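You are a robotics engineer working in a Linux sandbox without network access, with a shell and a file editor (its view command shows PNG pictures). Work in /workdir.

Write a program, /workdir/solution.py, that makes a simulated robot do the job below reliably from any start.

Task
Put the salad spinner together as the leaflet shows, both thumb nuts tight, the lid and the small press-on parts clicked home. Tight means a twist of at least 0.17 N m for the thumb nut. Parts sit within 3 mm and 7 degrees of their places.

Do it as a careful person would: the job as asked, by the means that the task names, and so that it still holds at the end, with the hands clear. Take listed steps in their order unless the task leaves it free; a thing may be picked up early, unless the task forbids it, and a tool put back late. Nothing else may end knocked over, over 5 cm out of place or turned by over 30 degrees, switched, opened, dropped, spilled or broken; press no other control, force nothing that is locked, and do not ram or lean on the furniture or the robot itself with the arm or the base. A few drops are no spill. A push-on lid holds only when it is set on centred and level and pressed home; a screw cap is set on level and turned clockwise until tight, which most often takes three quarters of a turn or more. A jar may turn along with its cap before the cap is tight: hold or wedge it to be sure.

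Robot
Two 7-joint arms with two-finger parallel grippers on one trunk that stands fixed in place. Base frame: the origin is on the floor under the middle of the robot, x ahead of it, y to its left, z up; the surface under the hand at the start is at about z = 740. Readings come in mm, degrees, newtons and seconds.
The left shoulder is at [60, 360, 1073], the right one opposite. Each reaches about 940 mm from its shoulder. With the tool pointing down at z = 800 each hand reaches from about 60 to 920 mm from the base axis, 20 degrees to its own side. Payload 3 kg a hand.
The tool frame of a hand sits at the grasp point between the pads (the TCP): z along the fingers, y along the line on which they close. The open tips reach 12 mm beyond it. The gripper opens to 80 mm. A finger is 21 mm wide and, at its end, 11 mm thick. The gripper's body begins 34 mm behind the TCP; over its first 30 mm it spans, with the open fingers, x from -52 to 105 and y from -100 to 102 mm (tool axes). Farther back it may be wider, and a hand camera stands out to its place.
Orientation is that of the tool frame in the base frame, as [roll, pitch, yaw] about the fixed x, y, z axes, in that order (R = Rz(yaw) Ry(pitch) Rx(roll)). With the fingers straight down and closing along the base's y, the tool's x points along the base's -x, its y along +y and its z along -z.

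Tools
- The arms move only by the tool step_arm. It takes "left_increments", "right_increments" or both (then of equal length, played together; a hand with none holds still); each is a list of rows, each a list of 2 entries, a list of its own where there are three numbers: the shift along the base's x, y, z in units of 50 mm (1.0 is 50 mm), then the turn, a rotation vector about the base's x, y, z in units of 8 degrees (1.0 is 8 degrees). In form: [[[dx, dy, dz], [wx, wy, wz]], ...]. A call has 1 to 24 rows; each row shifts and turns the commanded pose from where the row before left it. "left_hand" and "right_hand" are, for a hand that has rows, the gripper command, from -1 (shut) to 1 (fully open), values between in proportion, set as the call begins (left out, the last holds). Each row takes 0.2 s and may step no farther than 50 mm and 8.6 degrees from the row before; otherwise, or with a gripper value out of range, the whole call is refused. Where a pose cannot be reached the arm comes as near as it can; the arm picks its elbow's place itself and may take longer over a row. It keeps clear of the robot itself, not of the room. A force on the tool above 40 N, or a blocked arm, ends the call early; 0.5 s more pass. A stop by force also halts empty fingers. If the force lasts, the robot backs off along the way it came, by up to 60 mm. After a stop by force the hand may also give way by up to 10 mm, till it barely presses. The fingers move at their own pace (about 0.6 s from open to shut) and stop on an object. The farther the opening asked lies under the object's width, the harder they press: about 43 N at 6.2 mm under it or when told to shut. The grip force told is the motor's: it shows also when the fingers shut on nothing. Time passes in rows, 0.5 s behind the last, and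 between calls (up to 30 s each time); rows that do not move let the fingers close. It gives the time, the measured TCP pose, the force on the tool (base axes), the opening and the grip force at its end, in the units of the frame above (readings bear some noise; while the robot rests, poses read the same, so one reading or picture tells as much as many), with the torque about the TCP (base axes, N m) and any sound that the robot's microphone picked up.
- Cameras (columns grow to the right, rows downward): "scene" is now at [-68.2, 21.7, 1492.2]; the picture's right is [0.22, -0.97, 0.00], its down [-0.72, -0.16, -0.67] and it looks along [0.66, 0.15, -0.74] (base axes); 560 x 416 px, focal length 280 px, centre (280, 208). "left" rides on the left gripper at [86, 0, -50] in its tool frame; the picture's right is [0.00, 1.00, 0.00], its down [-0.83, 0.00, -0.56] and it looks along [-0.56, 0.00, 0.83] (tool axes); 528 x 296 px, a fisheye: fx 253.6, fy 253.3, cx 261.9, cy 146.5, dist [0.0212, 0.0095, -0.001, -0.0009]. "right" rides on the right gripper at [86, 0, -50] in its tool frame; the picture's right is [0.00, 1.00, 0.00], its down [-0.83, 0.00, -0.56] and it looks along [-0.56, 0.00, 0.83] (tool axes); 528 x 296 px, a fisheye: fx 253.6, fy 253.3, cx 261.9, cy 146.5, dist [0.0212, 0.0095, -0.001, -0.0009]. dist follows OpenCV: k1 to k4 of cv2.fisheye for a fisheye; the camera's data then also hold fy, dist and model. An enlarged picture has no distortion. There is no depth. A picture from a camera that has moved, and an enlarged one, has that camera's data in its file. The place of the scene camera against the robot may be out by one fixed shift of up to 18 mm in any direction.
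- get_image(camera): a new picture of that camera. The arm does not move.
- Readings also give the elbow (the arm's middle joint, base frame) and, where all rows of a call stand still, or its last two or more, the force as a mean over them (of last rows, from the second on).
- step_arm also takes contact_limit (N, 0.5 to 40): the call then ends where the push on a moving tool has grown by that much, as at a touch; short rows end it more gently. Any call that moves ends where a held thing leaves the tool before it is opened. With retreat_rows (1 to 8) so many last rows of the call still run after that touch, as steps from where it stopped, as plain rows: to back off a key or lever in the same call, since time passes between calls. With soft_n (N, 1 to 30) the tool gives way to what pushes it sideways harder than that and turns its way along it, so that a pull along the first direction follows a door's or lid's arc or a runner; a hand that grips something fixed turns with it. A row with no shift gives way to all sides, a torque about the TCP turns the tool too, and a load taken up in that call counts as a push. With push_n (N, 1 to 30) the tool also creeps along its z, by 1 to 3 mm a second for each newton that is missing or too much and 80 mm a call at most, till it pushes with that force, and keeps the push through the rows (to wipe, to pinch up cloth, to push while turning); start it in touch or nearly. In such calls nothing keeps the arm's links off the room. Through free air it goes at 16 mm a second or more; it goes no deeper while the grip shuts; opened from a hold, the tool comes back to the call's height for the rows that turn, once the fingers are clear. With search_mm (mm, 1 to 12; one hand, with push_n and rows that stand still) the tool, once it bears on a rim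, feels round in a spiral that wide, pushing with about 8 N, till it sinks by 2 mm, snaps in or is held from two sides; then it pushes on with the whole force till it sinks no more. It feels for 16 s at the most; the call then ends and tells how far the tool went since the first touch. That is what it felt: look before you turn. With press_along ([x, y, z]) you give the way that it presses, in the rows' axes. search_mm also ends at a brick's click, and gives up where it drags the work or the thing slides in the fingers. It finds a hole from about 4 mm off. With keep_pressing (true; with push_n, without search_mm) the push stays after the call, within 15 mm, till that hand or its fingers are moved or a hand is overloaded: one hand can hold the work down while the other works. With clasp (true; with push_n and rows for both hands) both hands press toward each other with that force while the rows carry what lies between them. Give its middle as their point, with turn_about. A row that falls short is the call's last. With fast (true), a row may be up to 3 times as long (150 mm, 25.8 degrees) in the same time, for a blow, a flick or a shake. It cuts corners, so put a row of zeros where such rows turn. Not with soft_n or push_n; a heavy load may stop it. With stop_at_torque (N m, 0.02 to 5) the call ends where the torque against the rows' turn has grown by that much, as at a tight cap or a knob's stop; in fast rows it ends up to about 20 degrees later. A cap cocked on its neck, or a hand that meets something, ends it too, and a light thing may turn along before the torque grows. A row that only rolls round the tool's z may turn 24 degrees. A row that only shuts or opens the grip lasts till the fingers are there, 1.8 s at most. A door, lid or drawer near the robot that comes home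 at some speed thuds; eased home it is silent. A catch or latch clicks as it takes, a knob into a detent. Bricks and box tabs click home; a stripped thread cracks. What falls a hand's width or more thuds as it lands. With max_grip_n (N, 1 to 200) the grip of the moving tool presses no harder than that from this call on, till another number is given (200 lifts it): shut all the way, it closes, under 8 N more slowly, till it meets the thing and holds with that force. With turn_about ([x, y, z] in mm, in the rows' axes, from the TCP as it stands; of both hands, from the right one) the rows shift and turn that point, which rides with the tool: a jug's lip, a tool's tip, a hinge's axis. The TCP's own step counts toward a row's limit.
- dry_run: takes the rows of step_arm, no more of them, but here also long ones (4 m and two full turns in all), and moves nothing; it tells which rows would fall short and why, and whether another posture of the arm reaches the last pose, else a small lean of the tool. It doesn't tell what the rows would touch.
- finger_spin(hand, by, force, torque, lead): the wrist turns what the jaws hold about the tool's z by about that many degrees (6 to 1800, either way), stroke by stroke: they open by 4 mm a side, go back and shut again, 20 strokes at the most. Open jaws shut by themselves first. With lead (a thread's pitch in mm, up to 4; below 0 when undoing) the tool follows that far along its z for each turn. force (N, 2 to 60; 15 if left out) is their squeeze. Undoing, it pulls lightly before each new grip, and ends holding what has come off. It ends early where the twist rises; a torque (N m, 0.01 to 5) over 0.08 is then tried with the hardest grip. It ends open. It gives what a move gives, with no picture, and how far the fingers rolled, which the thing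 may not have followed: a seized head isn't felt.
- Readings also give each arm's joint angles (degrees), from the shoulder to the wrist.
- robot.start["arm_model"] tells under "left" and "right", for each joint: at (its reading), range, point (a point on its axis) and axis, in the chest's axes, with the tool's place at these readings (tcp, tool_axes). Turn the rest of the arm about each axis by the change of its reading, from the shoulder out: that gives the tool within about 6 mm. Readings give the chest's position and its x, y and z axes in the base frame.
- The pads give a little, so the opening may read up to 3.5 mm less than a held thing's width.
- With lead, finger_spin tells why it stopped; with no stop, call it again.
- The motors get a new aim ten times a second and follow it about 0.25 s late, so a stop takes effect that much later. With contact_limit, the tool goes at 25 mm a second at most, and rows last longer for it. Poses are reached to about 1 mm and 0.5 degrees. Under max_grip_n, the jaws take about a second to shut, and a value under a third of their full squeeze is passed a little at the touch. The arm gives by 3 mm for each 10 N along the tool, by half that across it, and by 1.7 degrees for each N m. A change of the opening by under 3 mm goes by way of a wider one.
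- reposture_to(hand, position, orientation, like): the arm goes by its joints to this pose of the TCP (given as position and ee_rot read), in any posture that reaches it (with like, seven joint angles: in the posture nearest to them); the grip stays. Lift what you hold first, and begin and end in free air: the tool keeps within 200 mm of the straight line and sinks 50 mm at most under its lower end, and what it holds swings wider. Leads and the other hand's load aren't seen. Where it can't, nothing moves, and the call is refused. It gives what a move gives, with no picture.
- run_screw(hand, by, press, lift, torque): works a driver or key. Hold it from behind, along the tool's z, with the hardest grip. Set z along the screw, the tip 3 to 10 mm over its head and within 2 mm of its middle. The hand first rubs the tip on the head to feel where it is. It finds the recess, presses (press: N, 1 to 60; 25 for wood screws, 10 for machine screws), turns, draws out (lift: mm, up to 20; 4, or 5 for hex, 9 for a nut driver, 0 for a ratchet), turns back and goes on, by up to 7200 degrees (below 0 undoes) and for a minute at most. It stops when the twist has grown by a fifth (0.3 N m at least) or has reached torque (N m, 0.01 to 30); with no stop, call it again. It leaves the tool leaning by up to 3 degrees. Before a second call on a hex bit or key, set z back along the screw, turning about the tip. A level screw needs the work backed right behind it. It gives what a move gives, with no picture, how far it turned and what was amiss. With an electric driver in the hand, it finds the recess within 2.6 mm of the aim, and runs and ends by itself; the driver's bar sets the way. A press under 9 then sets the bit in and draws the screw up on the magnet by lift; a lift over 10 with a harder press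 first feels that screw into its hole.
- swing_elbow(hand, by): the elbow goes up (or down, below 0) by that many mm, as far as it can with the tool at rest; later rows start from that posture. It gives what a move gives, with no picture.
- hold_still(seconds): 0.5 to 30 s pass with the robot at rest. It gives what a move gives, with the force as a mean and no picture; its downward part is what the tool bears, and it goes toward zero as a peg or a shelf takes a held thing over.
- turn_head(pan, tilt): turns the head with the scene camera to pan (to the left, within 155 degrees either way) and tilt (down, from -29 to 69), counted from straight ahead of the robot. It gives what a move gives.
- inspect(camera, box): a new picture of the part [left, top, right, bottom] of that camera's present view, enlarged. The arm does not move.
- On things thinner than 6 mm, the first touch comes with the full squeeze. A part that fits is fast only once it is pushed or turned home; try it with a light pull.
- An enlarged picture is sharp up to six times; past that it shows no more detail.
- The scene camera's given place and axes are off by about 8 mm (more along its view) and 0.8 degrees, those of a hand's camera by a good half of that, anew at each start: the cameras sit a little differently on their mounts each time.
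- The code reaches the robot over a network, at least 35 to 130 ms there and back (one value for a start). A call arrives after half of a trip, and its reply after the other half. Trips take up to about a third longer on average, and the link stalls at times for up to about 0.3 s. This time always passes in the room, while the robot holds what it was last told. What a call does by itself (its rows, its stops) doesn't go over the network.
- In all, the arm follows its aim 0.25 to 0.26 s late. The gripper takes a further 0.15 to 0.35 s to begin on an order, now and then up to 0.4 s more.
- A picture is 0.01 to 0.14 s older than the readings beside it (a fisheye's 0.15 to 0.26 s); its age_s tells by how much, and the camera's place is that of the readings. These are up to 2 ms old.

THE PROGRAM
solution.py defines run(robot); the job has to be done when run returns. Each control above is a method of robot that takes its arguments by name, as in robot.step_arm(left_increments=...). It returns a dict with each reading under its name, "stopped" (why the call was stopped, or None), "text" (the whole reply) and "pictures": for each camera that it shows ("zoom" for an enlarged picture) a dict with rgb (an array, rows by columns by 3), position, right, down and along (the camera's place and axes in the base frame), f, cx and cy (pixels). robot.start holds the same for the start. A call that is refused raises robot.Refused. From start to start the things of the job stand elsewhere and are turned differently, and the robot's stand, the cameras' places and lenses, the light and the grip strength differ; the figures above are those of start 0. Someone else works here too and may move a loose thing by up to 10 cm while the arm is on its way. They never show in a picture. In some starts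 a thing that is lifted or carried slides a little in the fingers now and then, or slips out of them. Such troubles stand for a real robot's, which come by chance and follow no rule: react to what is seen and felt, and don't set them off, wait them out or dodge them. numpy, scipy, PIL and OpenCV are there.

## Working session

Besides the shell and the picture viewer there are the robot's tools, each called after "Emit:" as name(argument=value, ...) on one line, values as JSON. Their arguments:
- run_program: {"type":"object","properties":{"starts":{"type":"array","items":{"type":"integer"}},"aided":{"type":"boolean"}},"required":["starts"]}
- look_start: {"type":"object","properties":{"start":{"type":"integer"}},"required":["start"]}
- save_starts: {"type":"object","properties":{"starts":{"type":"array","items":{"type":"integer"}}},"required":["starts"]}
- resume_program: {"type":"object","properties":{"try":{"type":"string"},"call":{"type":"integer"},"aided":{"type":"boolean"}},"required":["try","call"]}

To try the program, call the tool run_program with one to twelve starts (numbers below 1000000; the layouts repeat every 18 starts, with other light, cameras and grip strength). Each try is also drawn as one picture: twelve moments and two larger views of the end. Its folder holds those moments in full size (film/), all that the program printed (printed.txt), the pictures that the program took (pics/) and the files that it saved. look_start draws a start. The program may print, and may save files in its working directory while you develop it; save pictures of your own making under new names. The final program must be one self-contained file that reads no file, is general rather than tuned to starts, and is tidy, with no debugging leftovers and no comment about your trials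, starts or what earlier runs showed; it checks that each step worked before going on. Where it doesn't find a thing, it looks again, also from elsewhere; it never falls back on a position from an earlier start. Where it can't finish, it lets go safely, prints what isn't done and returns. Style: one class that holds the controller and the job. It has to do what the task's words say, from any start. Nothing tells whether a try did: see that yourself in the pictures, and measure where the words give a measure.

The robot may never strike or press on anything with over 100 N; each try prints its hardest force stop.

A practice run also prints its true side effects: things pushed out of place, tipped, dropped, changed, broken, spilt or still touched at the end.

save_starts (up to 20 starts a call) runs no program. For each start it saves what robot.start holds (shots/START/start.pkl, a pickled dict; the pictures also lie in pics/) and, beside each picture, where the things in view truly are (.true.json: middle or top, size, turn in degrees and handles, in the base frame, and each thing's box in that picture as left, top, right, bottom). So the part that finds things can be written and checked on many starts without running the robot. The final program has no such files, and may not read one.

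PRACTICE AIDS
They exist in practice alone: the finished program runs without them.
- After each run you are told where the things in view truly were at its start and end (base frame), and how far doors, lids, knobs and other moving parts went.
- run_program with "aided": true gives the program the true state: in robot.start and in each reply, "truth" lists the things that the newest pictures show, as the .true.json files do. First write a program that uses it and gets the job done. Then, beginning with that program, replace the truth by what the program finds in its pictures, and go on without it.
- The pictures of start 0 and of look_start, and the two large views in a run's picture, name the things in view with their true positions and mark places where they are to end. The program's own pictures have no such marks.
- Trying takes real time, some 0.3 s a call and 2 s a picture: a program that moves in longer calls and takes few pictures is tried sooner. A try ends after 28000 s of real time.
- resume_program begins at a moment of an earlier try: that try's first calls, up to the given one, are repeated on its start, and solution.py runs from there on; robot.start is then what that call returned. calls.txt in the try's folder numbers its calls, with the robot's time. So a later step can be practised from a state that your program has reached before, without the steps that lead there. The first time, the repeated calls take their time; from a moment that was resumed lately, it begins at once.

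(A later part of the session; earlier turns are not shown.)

View /workdir/v/m.png

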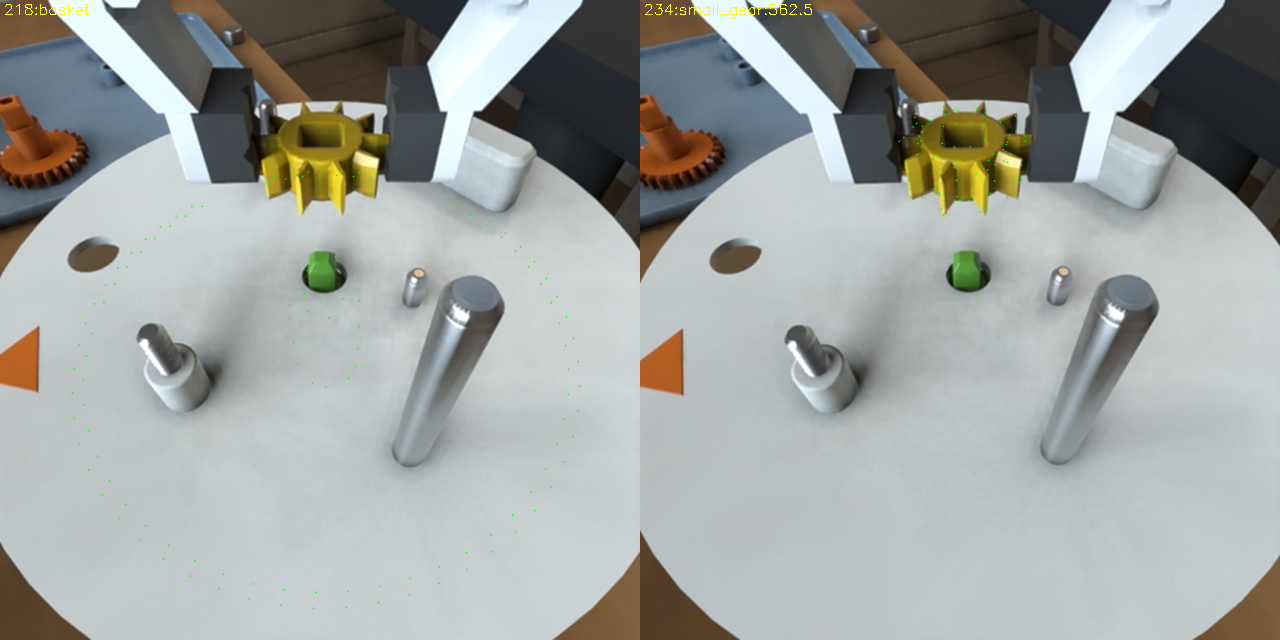

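```bash
cd /workdir; ls; wc -l src/*.py; cat src/a_geometry.py src/b_parts.py
```

```text
dev
pics
runs
shots
solution.py
src
src_039
src_043
src_046
src_047
start0
v
  324 src/a_geometry.py
  308 src/b_parts.py
  223 src/c_survey.py
  789 src/d_job.py
 1644 total
from contextlib import suppress
from functools import cache, reduce
from itertools import product
from types import SimpleNamespace as Record

import cv2
import numpy as np
from scipy import ndimage
from scipy.optimize import linear_sum_assignment
from scipy.spatial import ConvexHull
from scipy.spatial.distance import cdist
from scipy.spatial.transform import Rotation

UP = np.array([0.0, 0.0, 1.0])


# ---------------------------------------------------------------- poses (4 x 4, mm and degrees)

def pose(xyz=(0, 0, 0), yaw=0.0, pitch=0.0, roll=0.0):
    angles = np.radians([yaw, pitch, roll])
    (a, b, c), (p, q, r) = np.cos(angles).tolist(), np.sin(angles).tolist()
    return np.array([[a * b, a * q * r - p * c, a * q * c + p * r, xyz[0]],
                     [p * b, p * q * r + a * c, p * q * c - a * r, xyz[1]],
                     [-q, b * r, b * c, xyz[2]], [0, 0, 0, 1.0]])


def twist(six):
    """The pose of a shift and a rotation vector."""
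    T = pose(six[:3])
    T[:3, :3] = Rotation.from_rotvec(six[3:], degrees=True).as_matrix()
    return T


def between(A, B):
    """The shift and the rotation vector, in base axes, that lead from pose A to pose B."""
    turn = Rotation.from_matrix(B[:3, :3] @ A[:3, :3].T).as_rotvec(degrees=True)
    return np.r_[B[:3, 3] - A[:3, 3], turn]


def stepped(T, six):
    """T shifted, and turned about its own origin, in base axes."""
    out = T.copy()
    out[:3, :3] = twist(six)[:3, :3] @ T[:3, :3]
    out[:3, 3] += six[:3]
    return out


def raised(T, by):
    return pose((0, 0, by)) @ T


def carry(T, points):
    return np.asarray(points, float) @ T[:3, :3].T + T[:3, 3]


def inv(T):
    return np.linalg.inv(T)


def norm(v):
    return np.sqrt(np.einsum('...i,...i', v, v))


def bearing(v):
    return np.degrees(np.arctan2(v[1], v[0]))


def yaw_of(T):
    return bearing(T[:3, 0])


def lean_of(T):
    return np.degrees(np.arccos(np.clip(T[2, 2], -1, 1)))


def wrap(angle, period=360.0):
    return (angle + period / 2) % period - period / 2


def polar(radius, angle, z=0.0):
    return np.array([radius * np.cos(np.radians(angle)), radius * np.sin(np.radians(angle)), z])


# ---------------------------------------------------------------- shapes

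def circle(radius, z=0.0, at=(0, 0), n=32):
    a = np.arange(n) * 2 * np.pi / n
    return np.c_[at[0] + radius * np.cos(a), at[1] + radius * np.sin(a), np.full(n, float(z))]


def slab(length, width, z):
    return np.array([[1, -1, 0], [1, 1, 0], [-1, 1, 0], [-1, -1, 0]]) * [length / 2, width / 2, 0] + z * UP


def lathe(profile, at=(0, 0), n=32):
    return [circle(r, z, at, n) for r, z in profile]


def hull(discs, z):
    """The outline round some discs (x, y, radius)."""
    points = np.vstack([circle(r, z, (x, y), 48) for x, y, r in discs])
    return points[ConvexHull(points[:, :2]).vertices]


def teeth(count, root, tip, thickness, z, phase=0.0):
    flank = [(root, -thickness / 2), ((root + tip) / 2, -thickness / 2), (tip, -thickness / 8)]
    tooth = np.array([(x, y, z) for x, y in flank + [(x, -y) for x, y in flank[::-1]]])
    return np.vstack([carry(pose(yaw=phase + 360 * k / count), tooth) for k in range(count)])


def shape(solids, marks=()):
    """A mesh from solids (stacks of anticlockwise rings, from the foot up) and outlines drawn on them."""
    points, faces = [], []
    for rings in solids:
        n, first = len(rings[0]), len(points)
        points += [*np.vstack(rings), rings[0].mean(0), rings[-1].mean(0)]
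        foot, top, last = len(points) - 2, len(points) - 1, first + (len(rings) - 1) * n
        for i in range(n):
            j = (i + 1) % n
            faces += [(foot, first + j, first + i), (top, last + i, last + j)]
            for a in range(first, last, n):
                faces += [(a + i, a + j, a + n + j), (a + i, a + n + j, a + n + i)]
    owner = {(f[k], f[(k + 1) % 3]): i for i, f in enumerate(faces) for k in range(3)}
    edges = [e for e in owner if e[0] < e[1]]
    sides = np.array([(owner[a, b], owner[b, a]) for a, b in edges])
    drawn = []
    for ring in marks:
        drawn += [(len(points) + i, len(points) + (i + 1) % len(ring)) for i in range(len(ring))]
        points += list(ring)
    points, faces = np.array(points), np.array(faces)
    normals = np.cross(*(points[faces[:, k]] - points[faces[:, 0]] for k in (1, 2)))
    normals /= norm(normals)[:, None] + 1e-12
    sharp = np.sum(normals[sides[:, 0]] * normals[sides[:, 1]], 1) < 0.45
    return Record(points=points, faces=faces, normals=normals, edges=np.array(edges), sides=sides,
                  sharp=sharp, drawn=np.array(drawn, int).reshape(-1, 2))


def facing(mesh, eye):
    return np.sum(mesh.normals * (eye - mesh.points[mesh.faces[:, 0]]), 1) > 1e-6


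def hidden(mesh, eye, points):
    """Which of the points the mesh hides from the eye (all in the mesh's frame)."""
    corners = mesh.points[mesh.faces[facing(mesh, eye)]] - eye
    if not len(corners) or not len(points):
        return np.zeros(len(points), bool)
    shares = np.linalg.inv(corners.transpose(2, 0, 1).swapaxes(0, 1)).astype(np.float32)
    rays = (points - eye).T.astype(np.float32)
    a, b, c = (shares[:, k] @ rays for k in range(3))
    return ((a > 0) & (b > 0) & (c > 0) & (a + b + c > 1.004)).any(0)


def contour(mesh, eye, count, wanted=lambda points: np.ones(len(points), bool)):
    """Evenly spread points, with their tangents, on the wanted edges that the eye sees of the mesh."""
    front = facing(mesh, eye)[mesh.sides]
    edges = np.vstack([mesh.edges[(front[:, 0] != front[:, 1]) | (front.all(1) & mesh.sharp)], mesh.drawn])
    start, run = mesh.points[edges[:, 0]], np.diff(mesh.points[edges], axis=1)[:, 0]
    sight = (start - eye) / norm(start - eye)[:, None]
    lengths = norm(np.cross(run, sight)) + 1e-9
    ends = np.cumsum(lengths)
    spots = (np.arange(8 * count) + 0.5) * ends[-1] / (8 * count)
    k = np.searchsorted(ends, spots)
    share = 1 - (ends[k] - spots) / lengths[k]
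    points = start[k] + share[:, None] * run[k]
    seen = np.flatnonzero(wanted(points))
    seen = seen[::max(1, round(len(seen) / count))]
    seen = seen[~hidden(mesh, eye, points[seen])]
    return Record(points=points[seen], tangents=(run[k] / norm(run[k])[:, None])[seen],
                  edges=edges[k][seen], share=share[seen])


# ---------------------------------------------------------------- pictures

def view_of(picture, correction, blinds=()):
    """A picture with its camera's corrected pose and the blinds (mesh, pose) that stand in it."""
    given = np.eye(4)
    axes = np.c_[picture['right'], picture['down'], picture['along']]
    given[:3, :3], given[:3, 3] = Rotation.from_matrix(axes).as_matrix(), picture['position']
    rgb = np.asarray(picture['rgb'])
    return Record(rgb=rgb, tone=cv2.GaussianBlur(np.log(rgb.astype(np.float32) + 20), (0, 0), 0.8),
                  given=given, pose=given @ correction, blinds=list(blinds), dist=picture.get('dist'),
                  f=np.array([picture['f'], picture.get('fy', picture['f'])]),
                  centre=np.array([picture['cx'], picture['cy']]) - 0.5)


def pixels(view, local):
    """The pixels of points given in the camera's frame."""
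    if view.dist is None:
        return view.centre + view.f * local[..., :2] / np.maximum(local[..., 2:], 1e-3)
    off = norm(local[..., :2]) + 1e-9
    angle = np.arctan2(off, local[..., 2])
    angle = angle * (1 + sum(k * np.minimum(angle, 1.4) ** (2 * i + 2) for i, k in enumerate(view.dist)))
    return view.centre + view.f * local[..., :2] * (angle / off)[..., None]


def project(view, points):
    return pixels(view, carry(inv(view.pose), points))


def on_level(view, pixel, z):
    """Where the ray through a pixel of an enlarged picture meets the level z."""
    flat = (np.asarray(pixel, float) - view.centre) / view.f
    ray = np.concatenate([flat, np.ones_like(flat[..., :1])], -1) @ view.pose[:3, :3].T
    return view.pose[:3, 3] + ray * ((z - view.pose[2, 3]) / ray[..., 2:])


def sample(image, at):
    return cv2.remap(image, at.astype(np.float32), None, cv2.INTER_LINEAR, borderMode=cv2.BORDER_REPLICATE)


def within(view, at, margin=3):
    return np.all((at >= margin) & (at <= np.array(view.rgb.shape[1::-1]) - 1 - margin), -1)


def traced(view, T, line):
    """The pixels and the picture's normals of a contour of a thing at pose T."""
    at = project(view, carry(T, line.points))
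    along = project(view, carry(T, line.points + 0.05 * line.tangents)) - at
    along /= norm(along)[:, None] + 1e-12
    return at, along[:, ::-1] * [1, -1]


def edges_near(view, at, normals, reach):
    """For each pixel: how far along its normal the likeliest edge lies, and how clear it is (0 to 1)."""
    steps = np.arange(-reach - 2, reach + 2.1, 0.5)
    line = at[:, None] + steps[:, None] * normals[:, None]
    aside = normals[:, None, ::-1] * [1, -1]
    tone = sum(sample(view.tone, line + s * aside) for s in (-1.5, 0, 1.5)) / 3
    slope = norm(tone[:, 2:] - tone[:, :-2])
    before, here, after = slope[:, :-2], slope[:, 1:-1], slope[:, 2:]
    peaks = np.where((here >= before) & (here > after), here, 0)
    clear = peaks ** 2 / (peaks ** 2 + 0.04 ** 2)
    best = np.argmax(clear * peaks ** 0.3 * np.exp(-0.7 * (steps[2:-2] / reach) ** 2), 1)
    b, h, a = (v[np.arange(len(at)), best] for v in (before, here, after))
    fraction = np.clip(0.5 * (b - a) / np.minimum(b - 2 * h + a, -1e-9), -0.5, 0.5)
    return steps[2:-2][best] + 0.5 * fraction, clear[np.arange(len(at)), best]


# ---------------------------------------------------------------- fitting shapes to pictures

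def visible(view, mesh, T, blinds, count):
    """The contour of a thing at pose T, without what is out of the picture or behind a blind."""
    eye = view.pose[:3, 3]
    line = contour(mesh, carry(inv(T), eye), count, lambda points: within(view, project(view, carry(T, points))))
    world, keep = carry(T, line.points), np.ones(len(line.points), bool)
    for blind, B in [*view.blinds, *blinds]:
        keep[keep] = ~hidden(blind, carry(inv(B), eye), carry(inv(B), world[keep]))
    return Record(points=line.points[keep], tangents=line.tangents[keep])


def fit(views, mesh, T, spread, blinds=(), reaches=(9, 5, 3, 2), count=400, mount_spread=None):
    """Move a thing's pose until its contours lie on the pictures' edges.

    spread tells how far each coordinate of the pose (shift and turn, in base axes) may be off.
    With mount_spread the camera's correction is found too. The score is the share of the contour
    that lies on an edge.
    """
    spread = np.r_[spread, mount_spread if mount_spread is not None else np.zeros(6)]
    free = np.flatnonzero(spread)
    stiffness = 1 / spread[free] ** 2
    x, score, seen = np.zeros(12), 0.0, 0
    for reach in reaches:
        here, marks = stepped(T, x[:6]), []
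        for view in views:
            moved = Record(**{**vars(view), 'pose': view.pose @ twist(x[6:])})
            line = visible(moved, mesh, here, blinds, count)
            if len(line.points):
                at, normals = traced(moved, here, line)
                off, clear = edges_near(moved, at, normals, reach)
                marks.append((view, line.points, at + off[:, None] * normals, normals, clear))
        seen = sum(len(m[1]) for m in marks)
        if seen < 20:
            return Record(pose=T, mount=np.eye(4), score=0.0, seen=seen)

        def misses(y):
            thing, mount = stepped(T, y[:6]), twist(y[6:])
            return np.concatenate([np.sum((pixels(v, carry(inv(v.pose @ mount) @ thing, p)) - goal) * n, 1)
                                   for v, p, goal, n, _ in marks])

        clear, miss = np.concatenate([m[4] for m in marks]), misses(x)
        slopes = np.stack([(misses(x + 1e-3 * np.eye(12)[k]) - miss) / 1e-3 for k in free], 1)
        step = np.zeros(len(free))
        for width in (1, 1, 0.6, 0.4, 0.3, 0.25, 0.25, 0.25):
            weight = 0.2 * clear / (1 + ((miss + slopes @ step) / (width * reach + 0.3)) ** 2) ** 2
            step = np.linalg.solve(slopes.T @ (slopes * weight[:, None]) + np.diag(stiffness),
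                                   -slopes.T @ (weight * miss) - stiffness * x[free])
        x[free] += step
        score = float(np.mean(clear * np.exp(-((miss + slopes @ step) / 1.3) ** 2)))
    return Record(pose=stepped(T, x[:6]), mount=twist(x[6:]), score=score, seen=seen)


def edge_directions(view):
    """For each pixel on an edge, twice the edge's direction as a vector."""
    gx, gy = (cv2.Sobel(view.tone, cv2.CV_32F, *d) / 8 for d in ((1, 0), (0, 1)))
    field = np.dstack([np.sum(gx * gx - gy * gy, 2), np.sum(2 * gx * gy, 2)])
    return field / (norm(field)[..., None] + 0.04 ** 2)


def locate(view, mesh, guesses, radius, spread, blinds=(), axes=((1, 0, 0), (0, 1, 0)), keep=3, count=400):
    """The best fit of a thing that lies within radius (mm, along two axes) of one of the guessed poses."""
    scale = view.f[0] / norm(guesses[0][:3, 3] - view.pose[:3, 3])
    step = max(radius / 14, 2 / scale)
    if not hasattr(view, 'directions'):
        view.directions = edge_directions(view)
    field = cv2.GaussianBlur(view.directions, (0, 0), 0.6 * step * scale)
    span = np.arange(-radius, radius + step / 2, step)
    shifts = np.array([(a, b) for a in span for b in span if np.hypot(a, b) <= radius + step]) @ np.array(axes)
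    ranked = []
    for T in guesses:
        line = visible(view, mesh, T, blinds, count // 2)
        if len(line.points) < 15:
            continue
        nx, ny = traced(view, T, line)[1].T
        at = project(view, carry(T, line.points) + shifts[:, None])
        match = np.sum(sample(field, at) * np.c_[nx * nx - ny * ny, 2 * nx * ny], 2) * within(view, at)
        match = match.mean(1)
        for _ in range(1 + keep // len(guesses)):
            k = np.argmax(match)
            ranked.append((match[k], pose(shifts[k]) @ T))
            match[norm(shifts - shifts[k]) < 2.5 * step] = -1
    ranked.sort(key=lambda r: -r[0])
    first = max(5, min(16, int(1.2 * step * scale) + 2))
    fits = [fit([view], mesh, T, spread, blinds, (first, 6, 4, 2), count) for _, T in ranked[:keep]]
    return max(fits, key=lambda f: f.score, default=Record(pose=guesses[0], score=0.0, seen=0))


# ---------------------------------------------------------------- the kit (mm; each part's origin is under its axis)

AXLE, IDLER_PIN, DRAIN, STUDS = (58.0, 0.0), (18.1, 20.7), (-35.0, -66.0), ((-52.0, 0.0), (24.0, -46.0))
LID_TOP, COVER_TOP, CRANK_ARM = 17.5, 16.5, 36.0
TABLE, TRAY_HALF, TRAY_FLOOR, HOLDERS = 740.0, np.array([130, 170]), 4.0, ((30, -60, 9.5), (90, -60, 11.5))
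HANDLE = pose((-30, 60, LID_TOP), 24)
COVER_DISCS = [(*AXLE, 38), (*IDLER_PIN, 24), (*STUDS[0], 14), (*STUDS[1], 14)]


def rounded(radius, foot, top, fillet):
< truncated lines 356-380 >
... 79.5), (9.5, 82.3), (6.2, 82.3), (6.2, 93), (4.7, 94), (4.7, 101.3), (2.6, 104.3)]
    return shape([lathe(column)], [circle(80.8, 72.2, n=96), circle(84, 72.2, n=96)])


def lid_shape():
    z = LID_TOP
    solids = [lathe([(100.1, 0), (100.1, z)], n=96), lathe(rounded(4, z, z + 58, 1.5), AXLE, 20),
              lathe(rounded(3, z, z + 11, 1.2), IDLER_PIN, 16),
              [carry(HANDLE, hull([(x, y, r) for x in (-21.5, 21.5) for y in (-3, 3)], h))
               for r, h in ((4, 0), (4, 18), (2, 20))]]
    solids += [lathe([(6, z), (6, z + 14), *rounded(3, z + 14, z + 27, 1)], at, 16) for at in STUDS]
    arrow = np.array([(0, -99, z + 0.2), (11, -82.1, z + 0.2), (-11, -82.1, z + 0.2)])
    return shape(solids, [circle(6.6, z), circle(7.7, z, DRAIN), arrow])


def cover_shape():
    z = COVER_TOP
    return shape([[hull(COVER_DISCS, 0), hull(COVER_DISCS, z)], lathe([(10, z), (10, z + 11), (7.1, z + 11), (7.1, z + 1)])],
                 [circle(11.7, z, AXLE)] + [circle(3.6, z, at) for at in STUDS])


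def crank_shape():
    end = (CRANK_ARM, 0)
    return shape([lathe([(14, 0), (14, 15.8)]), [slab(22, 14, z) + [20, 0, 0] for z in (0, 7.8)],
                  lathe([(9, 0), (9, 9)], end), lathe(rounded(4, 9, 26.5, 1.3), end, 20)], [slab(15.7, 15.7, 15.8)])


def tray_outline(z):
    corners = [(a * (TRAY_HALF[0] - 18), b * (TRAY_HALF[1] - 18), 18) for a in (-1, 1) for b in (-1, 1)]
    return hull(corners, z)


def tray_shape():
    return shape([lathe([(r, TRAY_FLOOR), (r, 18), (r - 3.8, 18), (r - 3.8, 6)], (x, y)) for x, y, r in HOLDERS],
                 [tray_outline(10.5)])


def tray_discs():
    a, b = TRAY_HALF - 3.5
    rim = [(side * a, y, 3.5, 11) for side in (-1, 1) for y in np.linspace(14 - b, b - 14, 52)]
    rim += [(x, side * b, 3.5, 11) for side in (-1, 1) for x in np.linspace(14 - a, a - 14, 39)]
    rim += [(i * (a - 14.5 + x), k * (b - 14.5 + y), 3.5, 11) for i in (-1, 1) for k in (-1, 1)
            for x, y, _ in circle(14.5, n=16)[1:4]]
    return rim + [(*holder, 18) for holder in HOLDERS]


def kind(mesh, period, discs, tint=None, ring=(7, 16, 15), rests=(), grip=(0, 0, 0), width=0, headings=range(0, 360, 15)):
    """What the program knows of a kind of part.

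    period: the turn after which it looks the same (0: round); discs: (x, y, radius, top) that cover it;
    tint: its brightness and hue against the table's, and how far the brightness varies;
    ring: the least and greatest radius and the height of a round outline on it;
    rests: the tilts at which it can lie; grip, width, headings: where and how the tool holds it.
    """
    return Record(mesh=mesh, period=period, discs=np.array(discs, float), tint=tint, ring=ring, rests=rests,
                  grip=np.array(grip, float), width=width, headings=headings, height=mesh.points[:, 2].max(),
                  radius=norm(mesh.points[:, :2]).max())


WOOD = np.array([4.55, 0.32, 0.42])
WOOD_TINT, TRAY_TINT, MARK_TINT = (0, 0, 0, 0.6), (0.3, -0.45, -0.53, 0.45), (0.15, 0.34, 0.35, 0.45)
MARKS = {'bowl': (98, 92), 'lid': (88, LID_TOP)}
KINDS = {
    'tray': kind(tray_shape(), 360, tray_discs(), TRAY_TINT, (0, 0, TRAY_FLOOR)),
    'bowl': kind(bowl_shape(), 360, [(0, 0, 64 + 0.3 * z, z) for z in range(10, 101, 10)] + [(0, -95, 9, 100)],
                 ring=(91, 97, 100)),
    'basket': kind(basket_shape(), 0, [(0, 0, 84, 73), (0, 0, 12, 105)], (0.0, -0.67, 0.4, 0.5), (79, 87, 72),
                   grip=(0, 0, 78), width=24),
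    'lid': kind(lid_shape(), 360, [(0, 0, 100, LID_TOP), (*AXLE, 4, 76), (*IDLER_PIN, 3, 29)]
                + [(*at, 6, 45) for at in STUDS] + [(*carry(HANDLE, (x, 0, 0))[:2], 8, 38) for x in range(-18, 19, 9)],
                (0.72, -0.27, -0.38, 0.3), (96, 104, LID_TOP), grip=carry(HANDLE, (0, 0, 14.5)), width=14, headings=(24, 204)),
    'cover': kind(cover_shape(), 360, [(*d, COVER_TOP) for d in COVER_DISCS] + [(0, 0, 10, 28)]
                  + [(x, y, r, COVER_TOP) for x, y, r in ((-26, -1, 21), (-4, -4, 30), (25, -15, 36))],
                  (-0.08, -0.72, 0.48, 0.35), (0, 0, COVER_TOP), grip=(0, 0, COVER_TOP + 14), width=20),
    'large gear': kind(gear(24, 27, 32.3, [lathe([(11, 10), (11, 32.2)]), square_shaft(14.8, 32.2, 46, 11, 48.4)]),
                       90, [(0, 0, 32.5, 10), (0, 0, 11, 48.5)], (-0.09, 0.34, 0.3, 0.3), (25, 34, 10),
                       grip=(0, 0, 32), width=22),
    'crank': kind(crank_shape(), 360, [(0, 0, 14, 16), (16, 0, 7, 8), (24, 0, 7, 8), (CRANK_ARM, 0, 9, 9), (CRANK_ARM, 0, 4, 27)],
                  (0.65, -0.29, -0.38, 0.35), grip=(0, 0, 15.5), width=28),
    'idler gear': kind(gear(12, 11.85, 17.2, marks=[circle(3.25, 10)]), 30, [(0, 0, 17.3, 10)], (-0.05, -0.64, -0.93, 0.35),
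                       grip=(0, 0, 15), width=34, headings=range(0, 360, 30)),
    'small gear': kind(gear(10, 9.3, 14.75, marks=[slab(9, 9, 10)]), 180, [(0, 0, 14.8, 10)], (0.2, -0.11, 0.7, 0.35),
                       grip=(0, 0, 15), width=29, headings=range(18, 360, 36)),
    'bush': kind(shape([lathe(rounded(8, 0, 15.6, 2))], [circle(4.4)]), 0, [(0, 0, 8, 16)], (0.65, -0.27, -0.28, 0.3),
                 rests=(90,), grip=(0, 0, 16), width=16),
    'nut 1': kind(shape([lathe([(10.8, 0), (10.8, 13), (10.1, 14)])], [circle(3.3), circle(3.3, 14)]), 0, [(0, 0, 11, 14)],
                (-0.54, -0.23, -0.34, 0.3), rests=(90,), grip=(0, 0, 15.5), width=22),
    'stopper': kind(plug(7.3, 9, 12, 22), 0, [(0, 0, 12, 22)], (0.0, -0.32, -0.4, 0.25),
                    rests=(60,), grip=(0, 0, 24), width=24),
    'button': kind(plug(5.3, 12.9, 10, 22.4), 0, [(0, 0, 10, 23)], (-0.11, 0.8, -0.27, 0.35),
                   rests=(74,), grip=(0, 0, 26), width=20),
    'grip': kind(shape([lathe(rounded(11, 0, 30, 3))], [circle(4.2)]), 0, [(0, 0, 11, 30)], (0.18, 0.1, -0.98, 0.35),
                 rests=(90,), grip=(0, 0, 22), width=22),
    'cap': kind(shape([lathe(rounded(10, 0, 13, 0.8))], [circle(4.2)]), 0, [(0, 0, 10, 13)], (0.35, -0.26, -0.34, 0.5),
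                rests=(90,), grip=(0, 0, 15.5), width=20),
}
KINDS['nut 2'] = KINDS['nut 1']
DETAILS = {'bowl': (bowl_shape(floor=False), range(-12, 13, 3)),
           'basket': (shape([square_shaft(7.8, 95.9, 101.3, 4.4, 104.3)]), range(-45, 45, 6)),
           'large gear': (shape([square_shaft(14.8, 32.2, 46, 11, 48.4)]), range(-45, 45, 6))}
LEAFLET = kind(shape([[slab(193, 420, 0), slab(2, 420, 265)]]), 180, [], (0.35, -0.23, -0.3, 0.45), (0, 0, 0))


def seat(host, at, entry, short=0.0, clicks=False):
    """Where a part belongs on its host, how far above that they first meet, and how far short of it lowering ends."""
    return Record(host=host, at=np.array(at, float), entry=entry, short=short, clicks=clicks)


SEATS = {
    'bush': seat('bowl', (0, 0, 8.3), 35, short=37),
    'basket': seat('bowl', (0, 0, 9.6), 16),
    'lid': seat('bowl', (0, 0, 88), 28, short=2, clicks=True),
    'small gear': seat('basket', (0, 0, 88 + LID_TOP - 9.6), 9),
    'idler gear': seat('lid', (*IDLER_PIN, LID_TOP), 11, short=7),
    'large gear': seat('lid', (*AXLE, LID_TOP), 58),
    'cover': seat('lid', (0, 0, LID_TOP), 58),
    'nut 1': seat('lid', (*STUDS[0], LID_TOP + COVER_TOP), 11, short=6.5),
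    'nut 2': seat('lid', (*STUDS[1], LID_TOP + COVER_TOP), 11, short=6.5),
    'button': seat('cover', (0, 0, COVER_TOP - 1.9), 13, clicks=True),
    'stopper': seat('lid', (*DRAIN, LID_TOP - 9), 9, clicks=True),
    'crank': seat('large gear', (0, 0, 32.2), 26),
    'cap': seat('lid', (*AXLE, LID_TOP + 49.5), 10, clicks=True),
    'grip': seat('crank', (CRANK_ARM, 0, 8), 18, clicks=True),
}
NUTS = ('nut 1', 'nut 2')
LOOK_ALIKES = ('bush', 'cap', 'stopper', *NUTS)
STROKE, SWING, TWISTS = 270, 44, (0.3, 0.25, 0.23, 0.21, 0.21)
TEETH = {'small gear': 10, 'idler gear': 12, 'large gear': 24}


def discs_of(name, T):
    """The upright discs (x, y, radius, top) that cover a part at a pose."""
    part = KINDS[name]
    if lean_of(T) > 20:
        points = carry(T, part.mesh.points)
        return np.array([[*points.mean(0)[:2], norm((points - points.mean(0))[:, :2]).max(), points[:, 2].max()]])
    return np.c_[carry(T, part.discs[:, :3] * [1, 1, 0])[:, :2], part.discs[:, 2], T[2, 3] + part.discs[:, 3]]


def meshing_yaw(driver, A, name, at):
    """A yaw at which the teeth of a gear at a point fall between those of the driver at pose A."""
    toward = bearing(at - A[:3, 3])
    return toward + 180 + ((toward - yaw_of(A)) * TEETH[driver] - 180) / TEETH[name]


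# ---------------------------------------------------------------- the robot's hands (tool frame)

SHOULDERS = {'left': np.array([60, 360, 1073.0]), 'right': np.array([60, -360, 1073.0])}
WRIST_MIDDLE = {'left': 135, 'right': 225}
LOOKOUTS = {'right': [(510, -90), (760, -90), (760, -330), (510, -330)],
            'left': [(510, 150), (760, 150), (760, 390), (510, 390), (510, 620), (760, 620)]}
OUTLOOKS = ((10, 0), (25, 0), (50, -70), (90, 70))
WRIST_GAP = 24
OFFSETS = ((0, 0), (0, 2), (0, 4), (0, 6.5), (4, 0), (-4, 0))
PITCHES = (-48, -40, -32, -24, -16, -8, 0, 8, 16, 24, 30)
FINGER = shape([[slab(width, outer - inner, z) + [0, (inner + outer) / 2, 0] for width, inner, outer, z in
                 ((22, 12, 28, -37), (22, 6, 15, -10), (22, -0.3, 15, -9.9), (22, -0.3, 13, 12.3))]])


def tool_pose(at, heading, pitch=0.0):
    """Fingers down, the camera toward heading; a pitch above 0 lowers the camera's side."""
    return pose(at, heading, pitch, 180)


def tool_angles(T):
    """The heading, the pitch and the roll of a tool pose."""
    return np.degrees([np.arctan2(T[1, 0], T[0, 0]), -np.arcsin(T[2, 0]), np.arctan2(-T[2, 1], -T[2, 2])])


def fingers(T, opening):
    return [(FINGER, T @ pose(yaw=side) @ pose((0, opening / 2, 0))) for side in (0, 180)]


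def wrist_turn(hand, T):
    """How far the wrist is from the middle of its range at this pose."""
    return wrap(yaw_of(T) - bearing(T[:3, 3] - SHOULDERS[hand]) - WRIST_MIDDLE[hand])


def stretch(hand, T):
    """The distance from the shoulder to the wrist at this pose."""
    back = SHOULDERS[hand] - (T[:3, 3] - 207 * T[:3, 2])
    along = back @ T[:3, 2]
    return np.hypot(along, norm(back - along * T[:3, 2]) - 88)


def reachable(hand, T, turn=148):
    return abs(wrist_turn(hand, T)) < turn and all(240 < stretch(hand, raised(T, by)) < 704 for by in (0, 990 - T[2, 3]))


def sheet(x0, x1, half, z, step):
    x, y = np.meshgrid(np.linspace(x0, x1, int((x1 - x0) / step) + 2), np.linspace(-half, half, int(2 * half / step) + 2))
    return np.c_[x.ravel(), y.ravel(), np.full(x.size, z)]


HAND = np.vstack([sheet(-29, 29, 102, -34, 6), sheet(-34, 34, 102, -41, 8), sheet(-40, 40, 80, -47, 10),
                  sheet(-53, -24, 22, -42, 7), sheet(-47, 47, 60, -55, 12), sheet(-54, 47, 70, -70, 14),
                  sheet(-45, 45, 102, -70, 14), sheet(-54, 47, 102, -100, 14), sheet(32, 80, 22, -82, 12),
                  carry(pose((94, 0, -62), pitch=-34), np.vstack([sheet(-14, 14, 15, z, 8) for z in (-14, 0, 14)])),
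                  sheet(-20, 20, 95, -130, 16), *(circle(47, z, n=20) for z in (-112, -135, -160))])
SLIDE = sheet(-12, 12, 25, -22, 6) - [0, 57, 0]


@cache
def finger_points(opening):
    one = np.vstack([sheet(-11, 11, thick / 2, z, 6) + [0, (opening + thick) / 2, 0]
                     for thick, z in ((13, 12.3), (14, 2), (15, -10), (21, -23), (28, -36))])
    return np.vstack([one, one * [1, -1, 1], SLIDE])


def wrist_points(hand, T):
    """Points under the wrist and the forearm, with the elbow up; each stands for a disc of radius WRIST_GAP."""
    flange, axis = carry(T, (0, 0, -207)), T[:3, 2]
    back = (SHOULDERS[hand] - flange) / norm(SHOULDERS[hand] - flange)
    rise = np.degrees(np.arccos(np.clip(stretch(hand, T) / 720, 0, 1)))
    forearm = carry(pose(yaw=bearing(back), pitch=-rise), (norm(back[:2]), 0, back[2]))
    hinge = np.cross(axis, forearm) / norm(np.cross(axis, forearm))
    spine = flange + 88 * np.cross(hinge, axis) + sheet(0, 160, 80, 0, 34)[:, :2] @ [forearm, hinge]
    return np.vstack([spine - 56 * UP, (spine[:, None] + circle(24, -32, n=6)).reshape(-1, 3)])


def clearance(points, discs, enough=12.0):
    """How far the points keep from the side or the top of every disc; height counts threefold."""
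    least, most = points.min(0), points.max(0)
    outside = norm(discs[:, :2] - np.clip(discs[:, :2], least[:2], most[:2])) - discs[:, 2]
    discs = discs[(outside < enough) & (discs[:, 3] > least[2] - enough / 3)]
    points = points[points[:, 2] < discs[:, 3].max(initial=0) + enough / 3]
    aside = cdist(points[:, :2], discs[:, :2]) - discs[:, 2]
    return np.maximum(aside, 3 * (points[:, 2:] - discs[:, 3])).min(initial=enough)


def tip_depth(pitch):
    """How far the fingers reach under the TCP at a pitch."""
    return polar(1, abs(pitch))[:2] @ [12.3, 11]


def grasps(name, P, pitches=PITCHES, offsets=OFFSETS):
    """The ways to hold a part where it rests, the plainest first; an offset is a shift (ahead, up) of the tool."""
    part, tilt, points = KINDS[name], lean_of(P), carry(P, KINDS[name].mesh.points)
    tips = carry(P, part.grip) - 12.3 * UP
    if tilt > 45:
        tips = np.r_[carry(P, max(17.5, part.grip[2] - 2) * UP)[:2], points[:, 2].min() + 2]
    holds = [(tips, heading, part.width) for heading in yaw_of(P) + np.array(part.headings)]
    if 45 < tilt < 135:
        along = bearing(P[:3, 2])
        holds = [(tips, along + turn, part.width) for turn in (0, 180)]
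        holds += [(np.r_[middle_of(name, P)[:2], tips[2]], along + turn, np.ptp(points @ polar(1, along))) for turn in (90, 270)]
    options = [Record(cost=abs(pitch) / 12 + 0.5 * up + 0.8 * abs(ahead) + glare(heading), width=width, pitch=pitch,
                      offset=(ahead, up), tool=tool_pose(at + polar(ahead, heading, tip_depth(pitch) + up), heading, pitch))
               for pitch in pitches for ahead, up in offsets for at, heading, width in holds
               if at[2] + up + polar(7, abs(pitch))[1] < points[:, 2].max() - 3.6]
    return sorted(options, key=lambda option: option.cost)


def put_downs(hand, name, held, spot, pitch):
    """The reachable poses of the tool and of its part for putting the part down on a spot."""
    level = tool_pose((0, 0, 0), 0, np.clip(pitch, PITCHES[0], PITCHES[-1]))
    lowest = min(carry(level @ held, KINDS[name].mesh.points)[:, 2].min(), -tip_depth(tool_angles(level)[1]) - 1)
    level = pose(-np.r_[middle_of(name, level @ held)[:2], lowest]) @ level
    for turn in sorted(range(-135, 136, 30), key=abs):
        T = pose(spot, bearing(spot - SHOULDERS[hand]) + WRIST_MIDDLE[hand] + turn) @ level
        if reachable(hand, T):
            yield T, T @ held


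def crowding(room, least=-1.0):
    """A cost for having little room."""
    return np.inf if room < least else 0.8 * max(0.0, 9 - room) + 10 * max(0.0, 1.5 - room)


def glare(heading):
    """A cost for looking toward the window."""
    return max(0.0, -np.cos(np.radians(heading))) ** 2
```

```bash
cd /workdir; cat src/c_survey.py
```

```text
# ---------------------------------------------------------------- finding things in pictures from above

def tints(view):
    """Each pixel's brightness, redness and yellowness against those of the table."""
    r, g, b = np.log(cv2.GaussianBlur(view.rgb, (0, 0), 1).astype(np.float32) + 8).transpose(2, 0, 1)
    tint = np.dstack([(r + g + b) / 3, r - g, g - b])
    some, wood = tint[::4, ::4].reshape(-1, 3), WOOD
    for width in (0.3, 0.2, 0.15):
        weight = np.exp(-norm((some - wood) / [3 * width, width, width]) ** 2)
        wood = (weight @ some + 50 * wood) / (weight.sum() + 50)
    return (tint - wood).astype(np.float32)


def likeness(view, points, *wanted):
    """How like the nearest of the wanted tints the picture is at some points (0 to 1)."""
    if not hasattr(view, 'tint'):
        view.tint = tints(view)
    tint = sample(view.tint, project(view, points))
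    spreads = [[w[3], *(0.09 + 0.1 * np.abs(w[1:3] + WOOD[1:]))] for w in wanted]
    return np.max([np.exp(-0.5 * norm((tint - w[:3]) / s) ** 2) for w, s in zip(wanted, spreads)], 0)


def unhidden(view, points, blinds=()):
    """Which points lie in the picture and clear of the blinds' outlines."""
    covered = np.zeros(view.rgb.shape[:2], np.uint8)
    for mesh, T in [*view.blinds, *blinds]:
        outline = cv2.convexHull(np.clip(project(view, carry(T, mesh.points)), -3000, 3000).astype(np.int32))
        cv2.fillConvexPoly(covered, outline, 1)
    at = project(view, points)
    return within(view, at) & (sample(covered, at) == 0)


def mosaic(views, points, *wanted):
    """The likeness of some points to the wanted tints, as a mean over the pictures that show them."""
    seen = [unhidden(view, points) for view in views]
    return sum(s * likeness(view, points, *wanted) for s, view in zip(seen, views)) / (sum(seen) + 0.01)


def level_grid(centre, half, step, z):
    span = np.arange(-half, half + step / 2, step)
    x, y = np.meshgrid(span + centre[0], span + centre[1])
    return np.dstack([x, y, np.full_like(x, z)])


def rings_round(middle, radii, n=32):
    return np.multiply.outer(radii, circle(1, n=n)) + middle


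def round_spots(view, ring):
    """The roundish outlines of that size (least and greatest radius, height), each as (clearness, middle)."""
    least, most, height = ring
    step = 1 if most < 40 else 2
    grid = level_grid(on_level(view, view.centre, TABLE), 260, step, TABLE + height)
    tone = sample(cv2.GaussianBlur(view.tone, (0, 0), 0.5 * step), project(view, grid))
    gx, gy = (cv2.Sobel(tone, cv2.CV_32F, *d) / 8 for d in ((1, 0), (0, 1)))
    xx, xy, yy = np.sum(gx * gx, 2), np.sum(gx * gy, 2), np.sum(gy * gy, 2)
    scale, total = (unhidden(view, grid) / (xx + yy + 0.045 ** 2)).astype(np.float32), 0
    for angle in range(0, 180, 15):
        c, s = map(float, polar(1, angle)[:2])
        across = (c * c * xx + 2 * c * s * xy + s * s * yy) * scale
        across = np.pad(across * across * across, most)
        for side in (-1, 1):
            corners = [(most + round(r * s), most + round(r * c)) for r in side * np.arange(least, most + 1, step) / step]
            total = total + reduce(np.maximum, (across[i:i + len(grid), k:k + len(grid)] for i, k in corners)) / 24
    total = cv2.GaussianBlur(total, (0, 0), 1.5)
    peaks = (total == cv2.dilate(total, np.ones((21, 21)))) & (total > 0.3)
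    return list(zip(total[peaks], grid[peaks]))


def by_colour(views, part, yaws, lift=0.0, region=lambda x, y: True):
    """The pose at which a large thing's outline holds most of its colour, and its surroundings least."""
    grid, options = level_grid((650, 150), 750, 5, TABLE + lift + part.ring[2]), []
    ground = mosaic(views, grid, *{WOOD_TINT, TRAY_TINT} - {part.tint})
    votes = (mosaic(views, grid, part.tint) - ground) * region(grid[..., 0], grid[..., 1])
    half = int(part.radius / 5) + 6
    for yaw in yaws:
        inside = np.zeros((2 * half + 1,) * 2, np.uint8)
        outline = carry(pose(yaw=yaw), part.mesh.points)[:, :2] / 5 + half
        cv2.fillConvexPoly(inside, cv2.convexHull(outline.round().astype(np.int32)), 1)
        around = cv2.dilate(inside, np.ones((7, 7))) - inside
        match = cv2.filter2D(votes, -1, inside / inside.sum() - around / around.sum(), borderType=cv2.BORDER_CONSTANT)
        options.append((match.max(), yaw, grid.reshape(-1, 3)[match.argmax()]))
    _, yaw, at = max(options, key=lambda option: option[0])
    return pose((*at[:2], TABLE), yaw)


def leaflet_in(views, tray):
    """The pose of the leaflet, which stands behind the tray and faces the robot."""
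    T = by_colour(views, LEAFLET, range(-21, 22, 3), 0, lambda x, y: (x > tray[0, 3] + TRAY_HALF[0]) & (y > tray[1, 3] - 250))
    fits = [fit(views, LEAFLET.mesh, T @ pose((0, y, 0)), [10, 20, 0, 0, 0, 3], reaches=(16, 10, 5, 3)) for y in (-25, 0, 25)]
    return max(fits, key=lambda f: f.score).pose


def large_thing(views, name, tray=None, lift=0.0):
    """The best fit of the tray, the bowl, the basket, the cover or the lid, which may be lifted by the bowl."""
    part, fits = KINDS[name], []
    if name in ('bowl', 'basket'):
        spots = sorted((spot for view in views for spot in round_spots(view, part.ring)), key=lambda spot: -spot[0])
        guesses = [pose((*at[:2], TABLE)) for _, at in spots[:4]]
    else:
        guesses = [by_colour(views, part, range(0, 1 if name == 'lid' else 360, 5), lift)]
    for T in guesses:
        T[2, 3] = lift + (TABLE if tray is None else floor_at(tray, T[:3, 3]))
        turns = (0, 180) if name == 'tray' else (0,)
        if name in MARKS:
            radius, z = MARKS[name]
            marked = mosaic(views, rings_round(T[:3, 3] + z * UP, radius + np.arange(-6, 7, 3), 180), MARK_TINT).sum(0)
            turns = 2 * np.argmax(ndimage.uniform_filter1d(marked, 5, mode='wrap')) + np.array([85, 90, 95])
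        shown = [unhidden(view, carry(T, part.mesh.points)[None]).mean() for view in views]
        best = [view for view, share in zip(views, shown) if share >= 0.8 * max(shown)]
        fits += [fit(best, part.mesh, T @ pose(yaw=turn), [8, 8, 0, 0, 0, 4], reaches=(14, 9, 5, 3, 2)) for turn in turns]
    return max(fits, key=lambda f: f.score, default=Record(score=0.0))


def floor_at(tray, at):
    return TABLE + TRAY_FLOOR * np.all(np.abs(carry(inv(tray), (*at[:2], 0))[:2]) < TRAY_HALF)


def middle_of(name, T):
    return carry(T, KINDS[name].height / 2 * UP)


def resting(name, at, yaw, tilt=0.0):
    """The pose of a part that rests on the level at[2], with its middle over at."""
    T = pose(yaw=yaw, pitch=tilt)
    return pose(at - np.r_[middle_of(name, T)[:2], carry(T, KINDS[name].mesh.points)[:, 2].min() * (tilt > 0)]) @ T


def refit(view, name, at, radius, tilt=0, count=400):
    """The best fit of a part that rests at a tilt near a point, turned in any way."""
    part = KINDS[name]
    yaws = np.arange(0, 360, 15) if tilt else np.arange(0, part.period or 1, 6 if name in TEETH else 10)
    return locate(view, part.mesh, [resting(name, at, yaw, tilt) for yaw in yaws], radius, [4, 4, 0, 0, 0, 8], keep=2, count=count)


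def colouring(view, part, at):
    """How well a place shows a part's colour, with table or tray on every side of it (0 to 1)."""
    radius = part.discs[0, 2]
    own = likeness(view, rings_round(at, np.linspace(0.2, 0.9, 5) * radius), part.tint).mean()
    ground = likeness(view, rings_round(at, radius + np.array([14, 19, 24])), WOOD_TINT, TRAY_TINT).mean(0)
    worst_side = ndimage.uniform_filter1d(ground, len(ground) // 2, mode='wrap').min()
    return min(1.0, 0.1 + 2 * own) * min(1.0, 0.1 + 2.5 * ground.mean(), 0.1 + 4 * worst_side)


def judged(views, name, at, radius=9):
    """The best fit of a small part near a point, standing or lying, with its worth over the pictures."""
    part, best = KINDS[name], Record(worth=0.0)
    for tilt in (0, *part.rests):
        if best.worth < 0.8:
            f = refit(views[0], name, at, radius, tilt, 160)
            fits = [f] + [fit([view], part.mesh, f.pose, [3, 3, 0, 0, 0, 3], count=160) for view in views[1:]]
            colours = [colouring(view, part, middle_of(name, f.pose)) for view in views]
            worth = np.mean([g.score for g in fits]) * np.mean(colours) ** 0.5 * (0.9 if tilt else 1)
            best = max(best, Record(name=name, pose=f.pose, worth=worth), key=lambda b: b.worth)
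    return best


def small_things(views, wanted, known, leaflet, empty):
    """Fits of the wanted small parts, away from the known things and from the places known to be empty."""
    tray, large = known['tray'], [(LEAFLET.mesh, leaflet)]
    large += [(KINDS[name].mesh, T) for name, T in known.items() if 60 < KINDS[name].radius < 150]
    taken = [(carry(tray, (x, y, 0)), r) for x, y, r in HOLDERS] + [(at, 6) for at in empty]
    taken += [(middle_of(name, T), KINDS[name].discs[0, 2]) for name, T in known.items() if KINDS[name].radius < 60]
    spots, table = [], []
    for ring in {KINDS[name].ring for name in wanted}:
        fitting = [name for name in wanted if KINDS[name].ring == ring]
        for view in views:
            spots += [(clearness * max(colouring(view, KINDS[name], at) for name in fitting), at, fitting)
                      for clearness, at in round_spots(view, ring)]
    for _, at, fitting in sorted(spots, key=lambda spot: -spot[0]):
        outline = rings_round(at, [KINDS[fitting[0]].ring[1]])
        shown = sorted((view for view in views if unhidden(view, outline, large).mean() > 0.75),
                       key=lambda view: norm(at - view.pose[:3, 3]))[:3]
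        if not shown or any(norm(at[:2] - middle[:2]) < radius + 4 for middle, radius in taken):
            continue
        colours = {name: np.mean([colouring(view, KINDS[name], at) for view in shown]) for name in fitting}
        fits = {name: judged(shown, name, np.r_[at[:2], floor_at(tray, at)])
                for name in fitting if colours[name] > max(0.15, 0.4 * max(colours.values()))}
        table.append([fits.get(name, Record(worth=0.0)) for name in wanted])
        best = max(table[-1], key=lambda f: f.worth)
        taken += [(at, 6)]
        if best.worth > 0.55:
            taken += [(carry(best.pose, (x, y, KINDS[best.name].height / 2)), r) for x, y, r, _ in KINDS[best.name].discs]
        if len(table) >= len(wanted) + 8:
            break
    worths = np.array([[f.worth for f in row] for row in table]).reshape(-1, len(wanted))
    return [table[i][k] for i, k in zip(*linear_sum_assignment(-worths)) if worths[i, k] > 0.4]


def on_top(view, name, lid, covered, taken):
    """The best fit of a small part that rests on the lid or on its cover, away from the taken places."""
    part, cover, best = KINDS[name], discs_of('cover', lid), Record(worth=0.0)

    def level(at):
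        return lid[2, 3] + LID_TOP + COVER_TOP * (covered and clearance(at[None] * [1, 1, 0], cover) < 0)

    for spot in carry(lid, [at for at in level_grid((0, 0), 80, 40, 0).reshape(-1, 3) if norm(at) < 100]):
        for z in {level(at) for at in circle(25, n=8) + spot}:
            for f in (refit(view, name, np.r_[spot[:2], z], 28, tilt, 160) for tilt in (0, *part.rests)):
                at = middle_of(name, f.pose)
                colour = likeness(view, rings_round(at, np.linspace(0.3, 0.8, 4) * part.discs[0, 2]), part.tint).mean()
                f.worth = f.score * min(1.0, 0.5 + 2 * colour) * min(1.0, f.seen / 80)
                if level(at) == z and norm((at - lid[:3, 3])[:2]) < 100 and all(norm((at - other)[:2]) > 14 for other in taken):
                    best = max(best, f, key=lambda f: f.worth)
    return best


def calibrated(views, name, T):
    """The fit of a part and of the camera's place on the hand, from pictures taken round the part."""
    mesh = KINDS[name].mesh
    fits = [locate(view, mesh, [T], 20, [6, 6, 12, 0, 0, 3], keep=2) for view in views]
    slopes, misses = [np.c_[np.zeros((3, 3)), 0.05 * np.eye(3)]], [np.zeros(3)]
    for view, f in zip(views, fits):
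        slopes.append(f.score * np.c_[np.eye(3), -view.pose[:3, :3]] * [1, 1, 0, 1, 1, 1])
        misses.append(f.score * between(T, f.pose)[:3])
    start = np.linalg.lstsq(np.vstack(slopes), np.concatenate(misses), rcond=None)[0]
    moved = [Record(**{**vars(view), 'pose': view.pose @ pose(start[3:])}) for view in views]
    T = stepped(T, np.r_[start[:3], 0, 0, np.median([between(T, f.pose)[5] for f in fits])])
    f = fit(moved, mesh, T, [8, 8, 0, 0, 0, 3], (), (20, 14, 9, 5, 3, 2, 2), 500, [5, 5, 6, 0.5, 0.5, 0.5])
    f.mount = pose(start[3:]) @ f.mount
    return f
```

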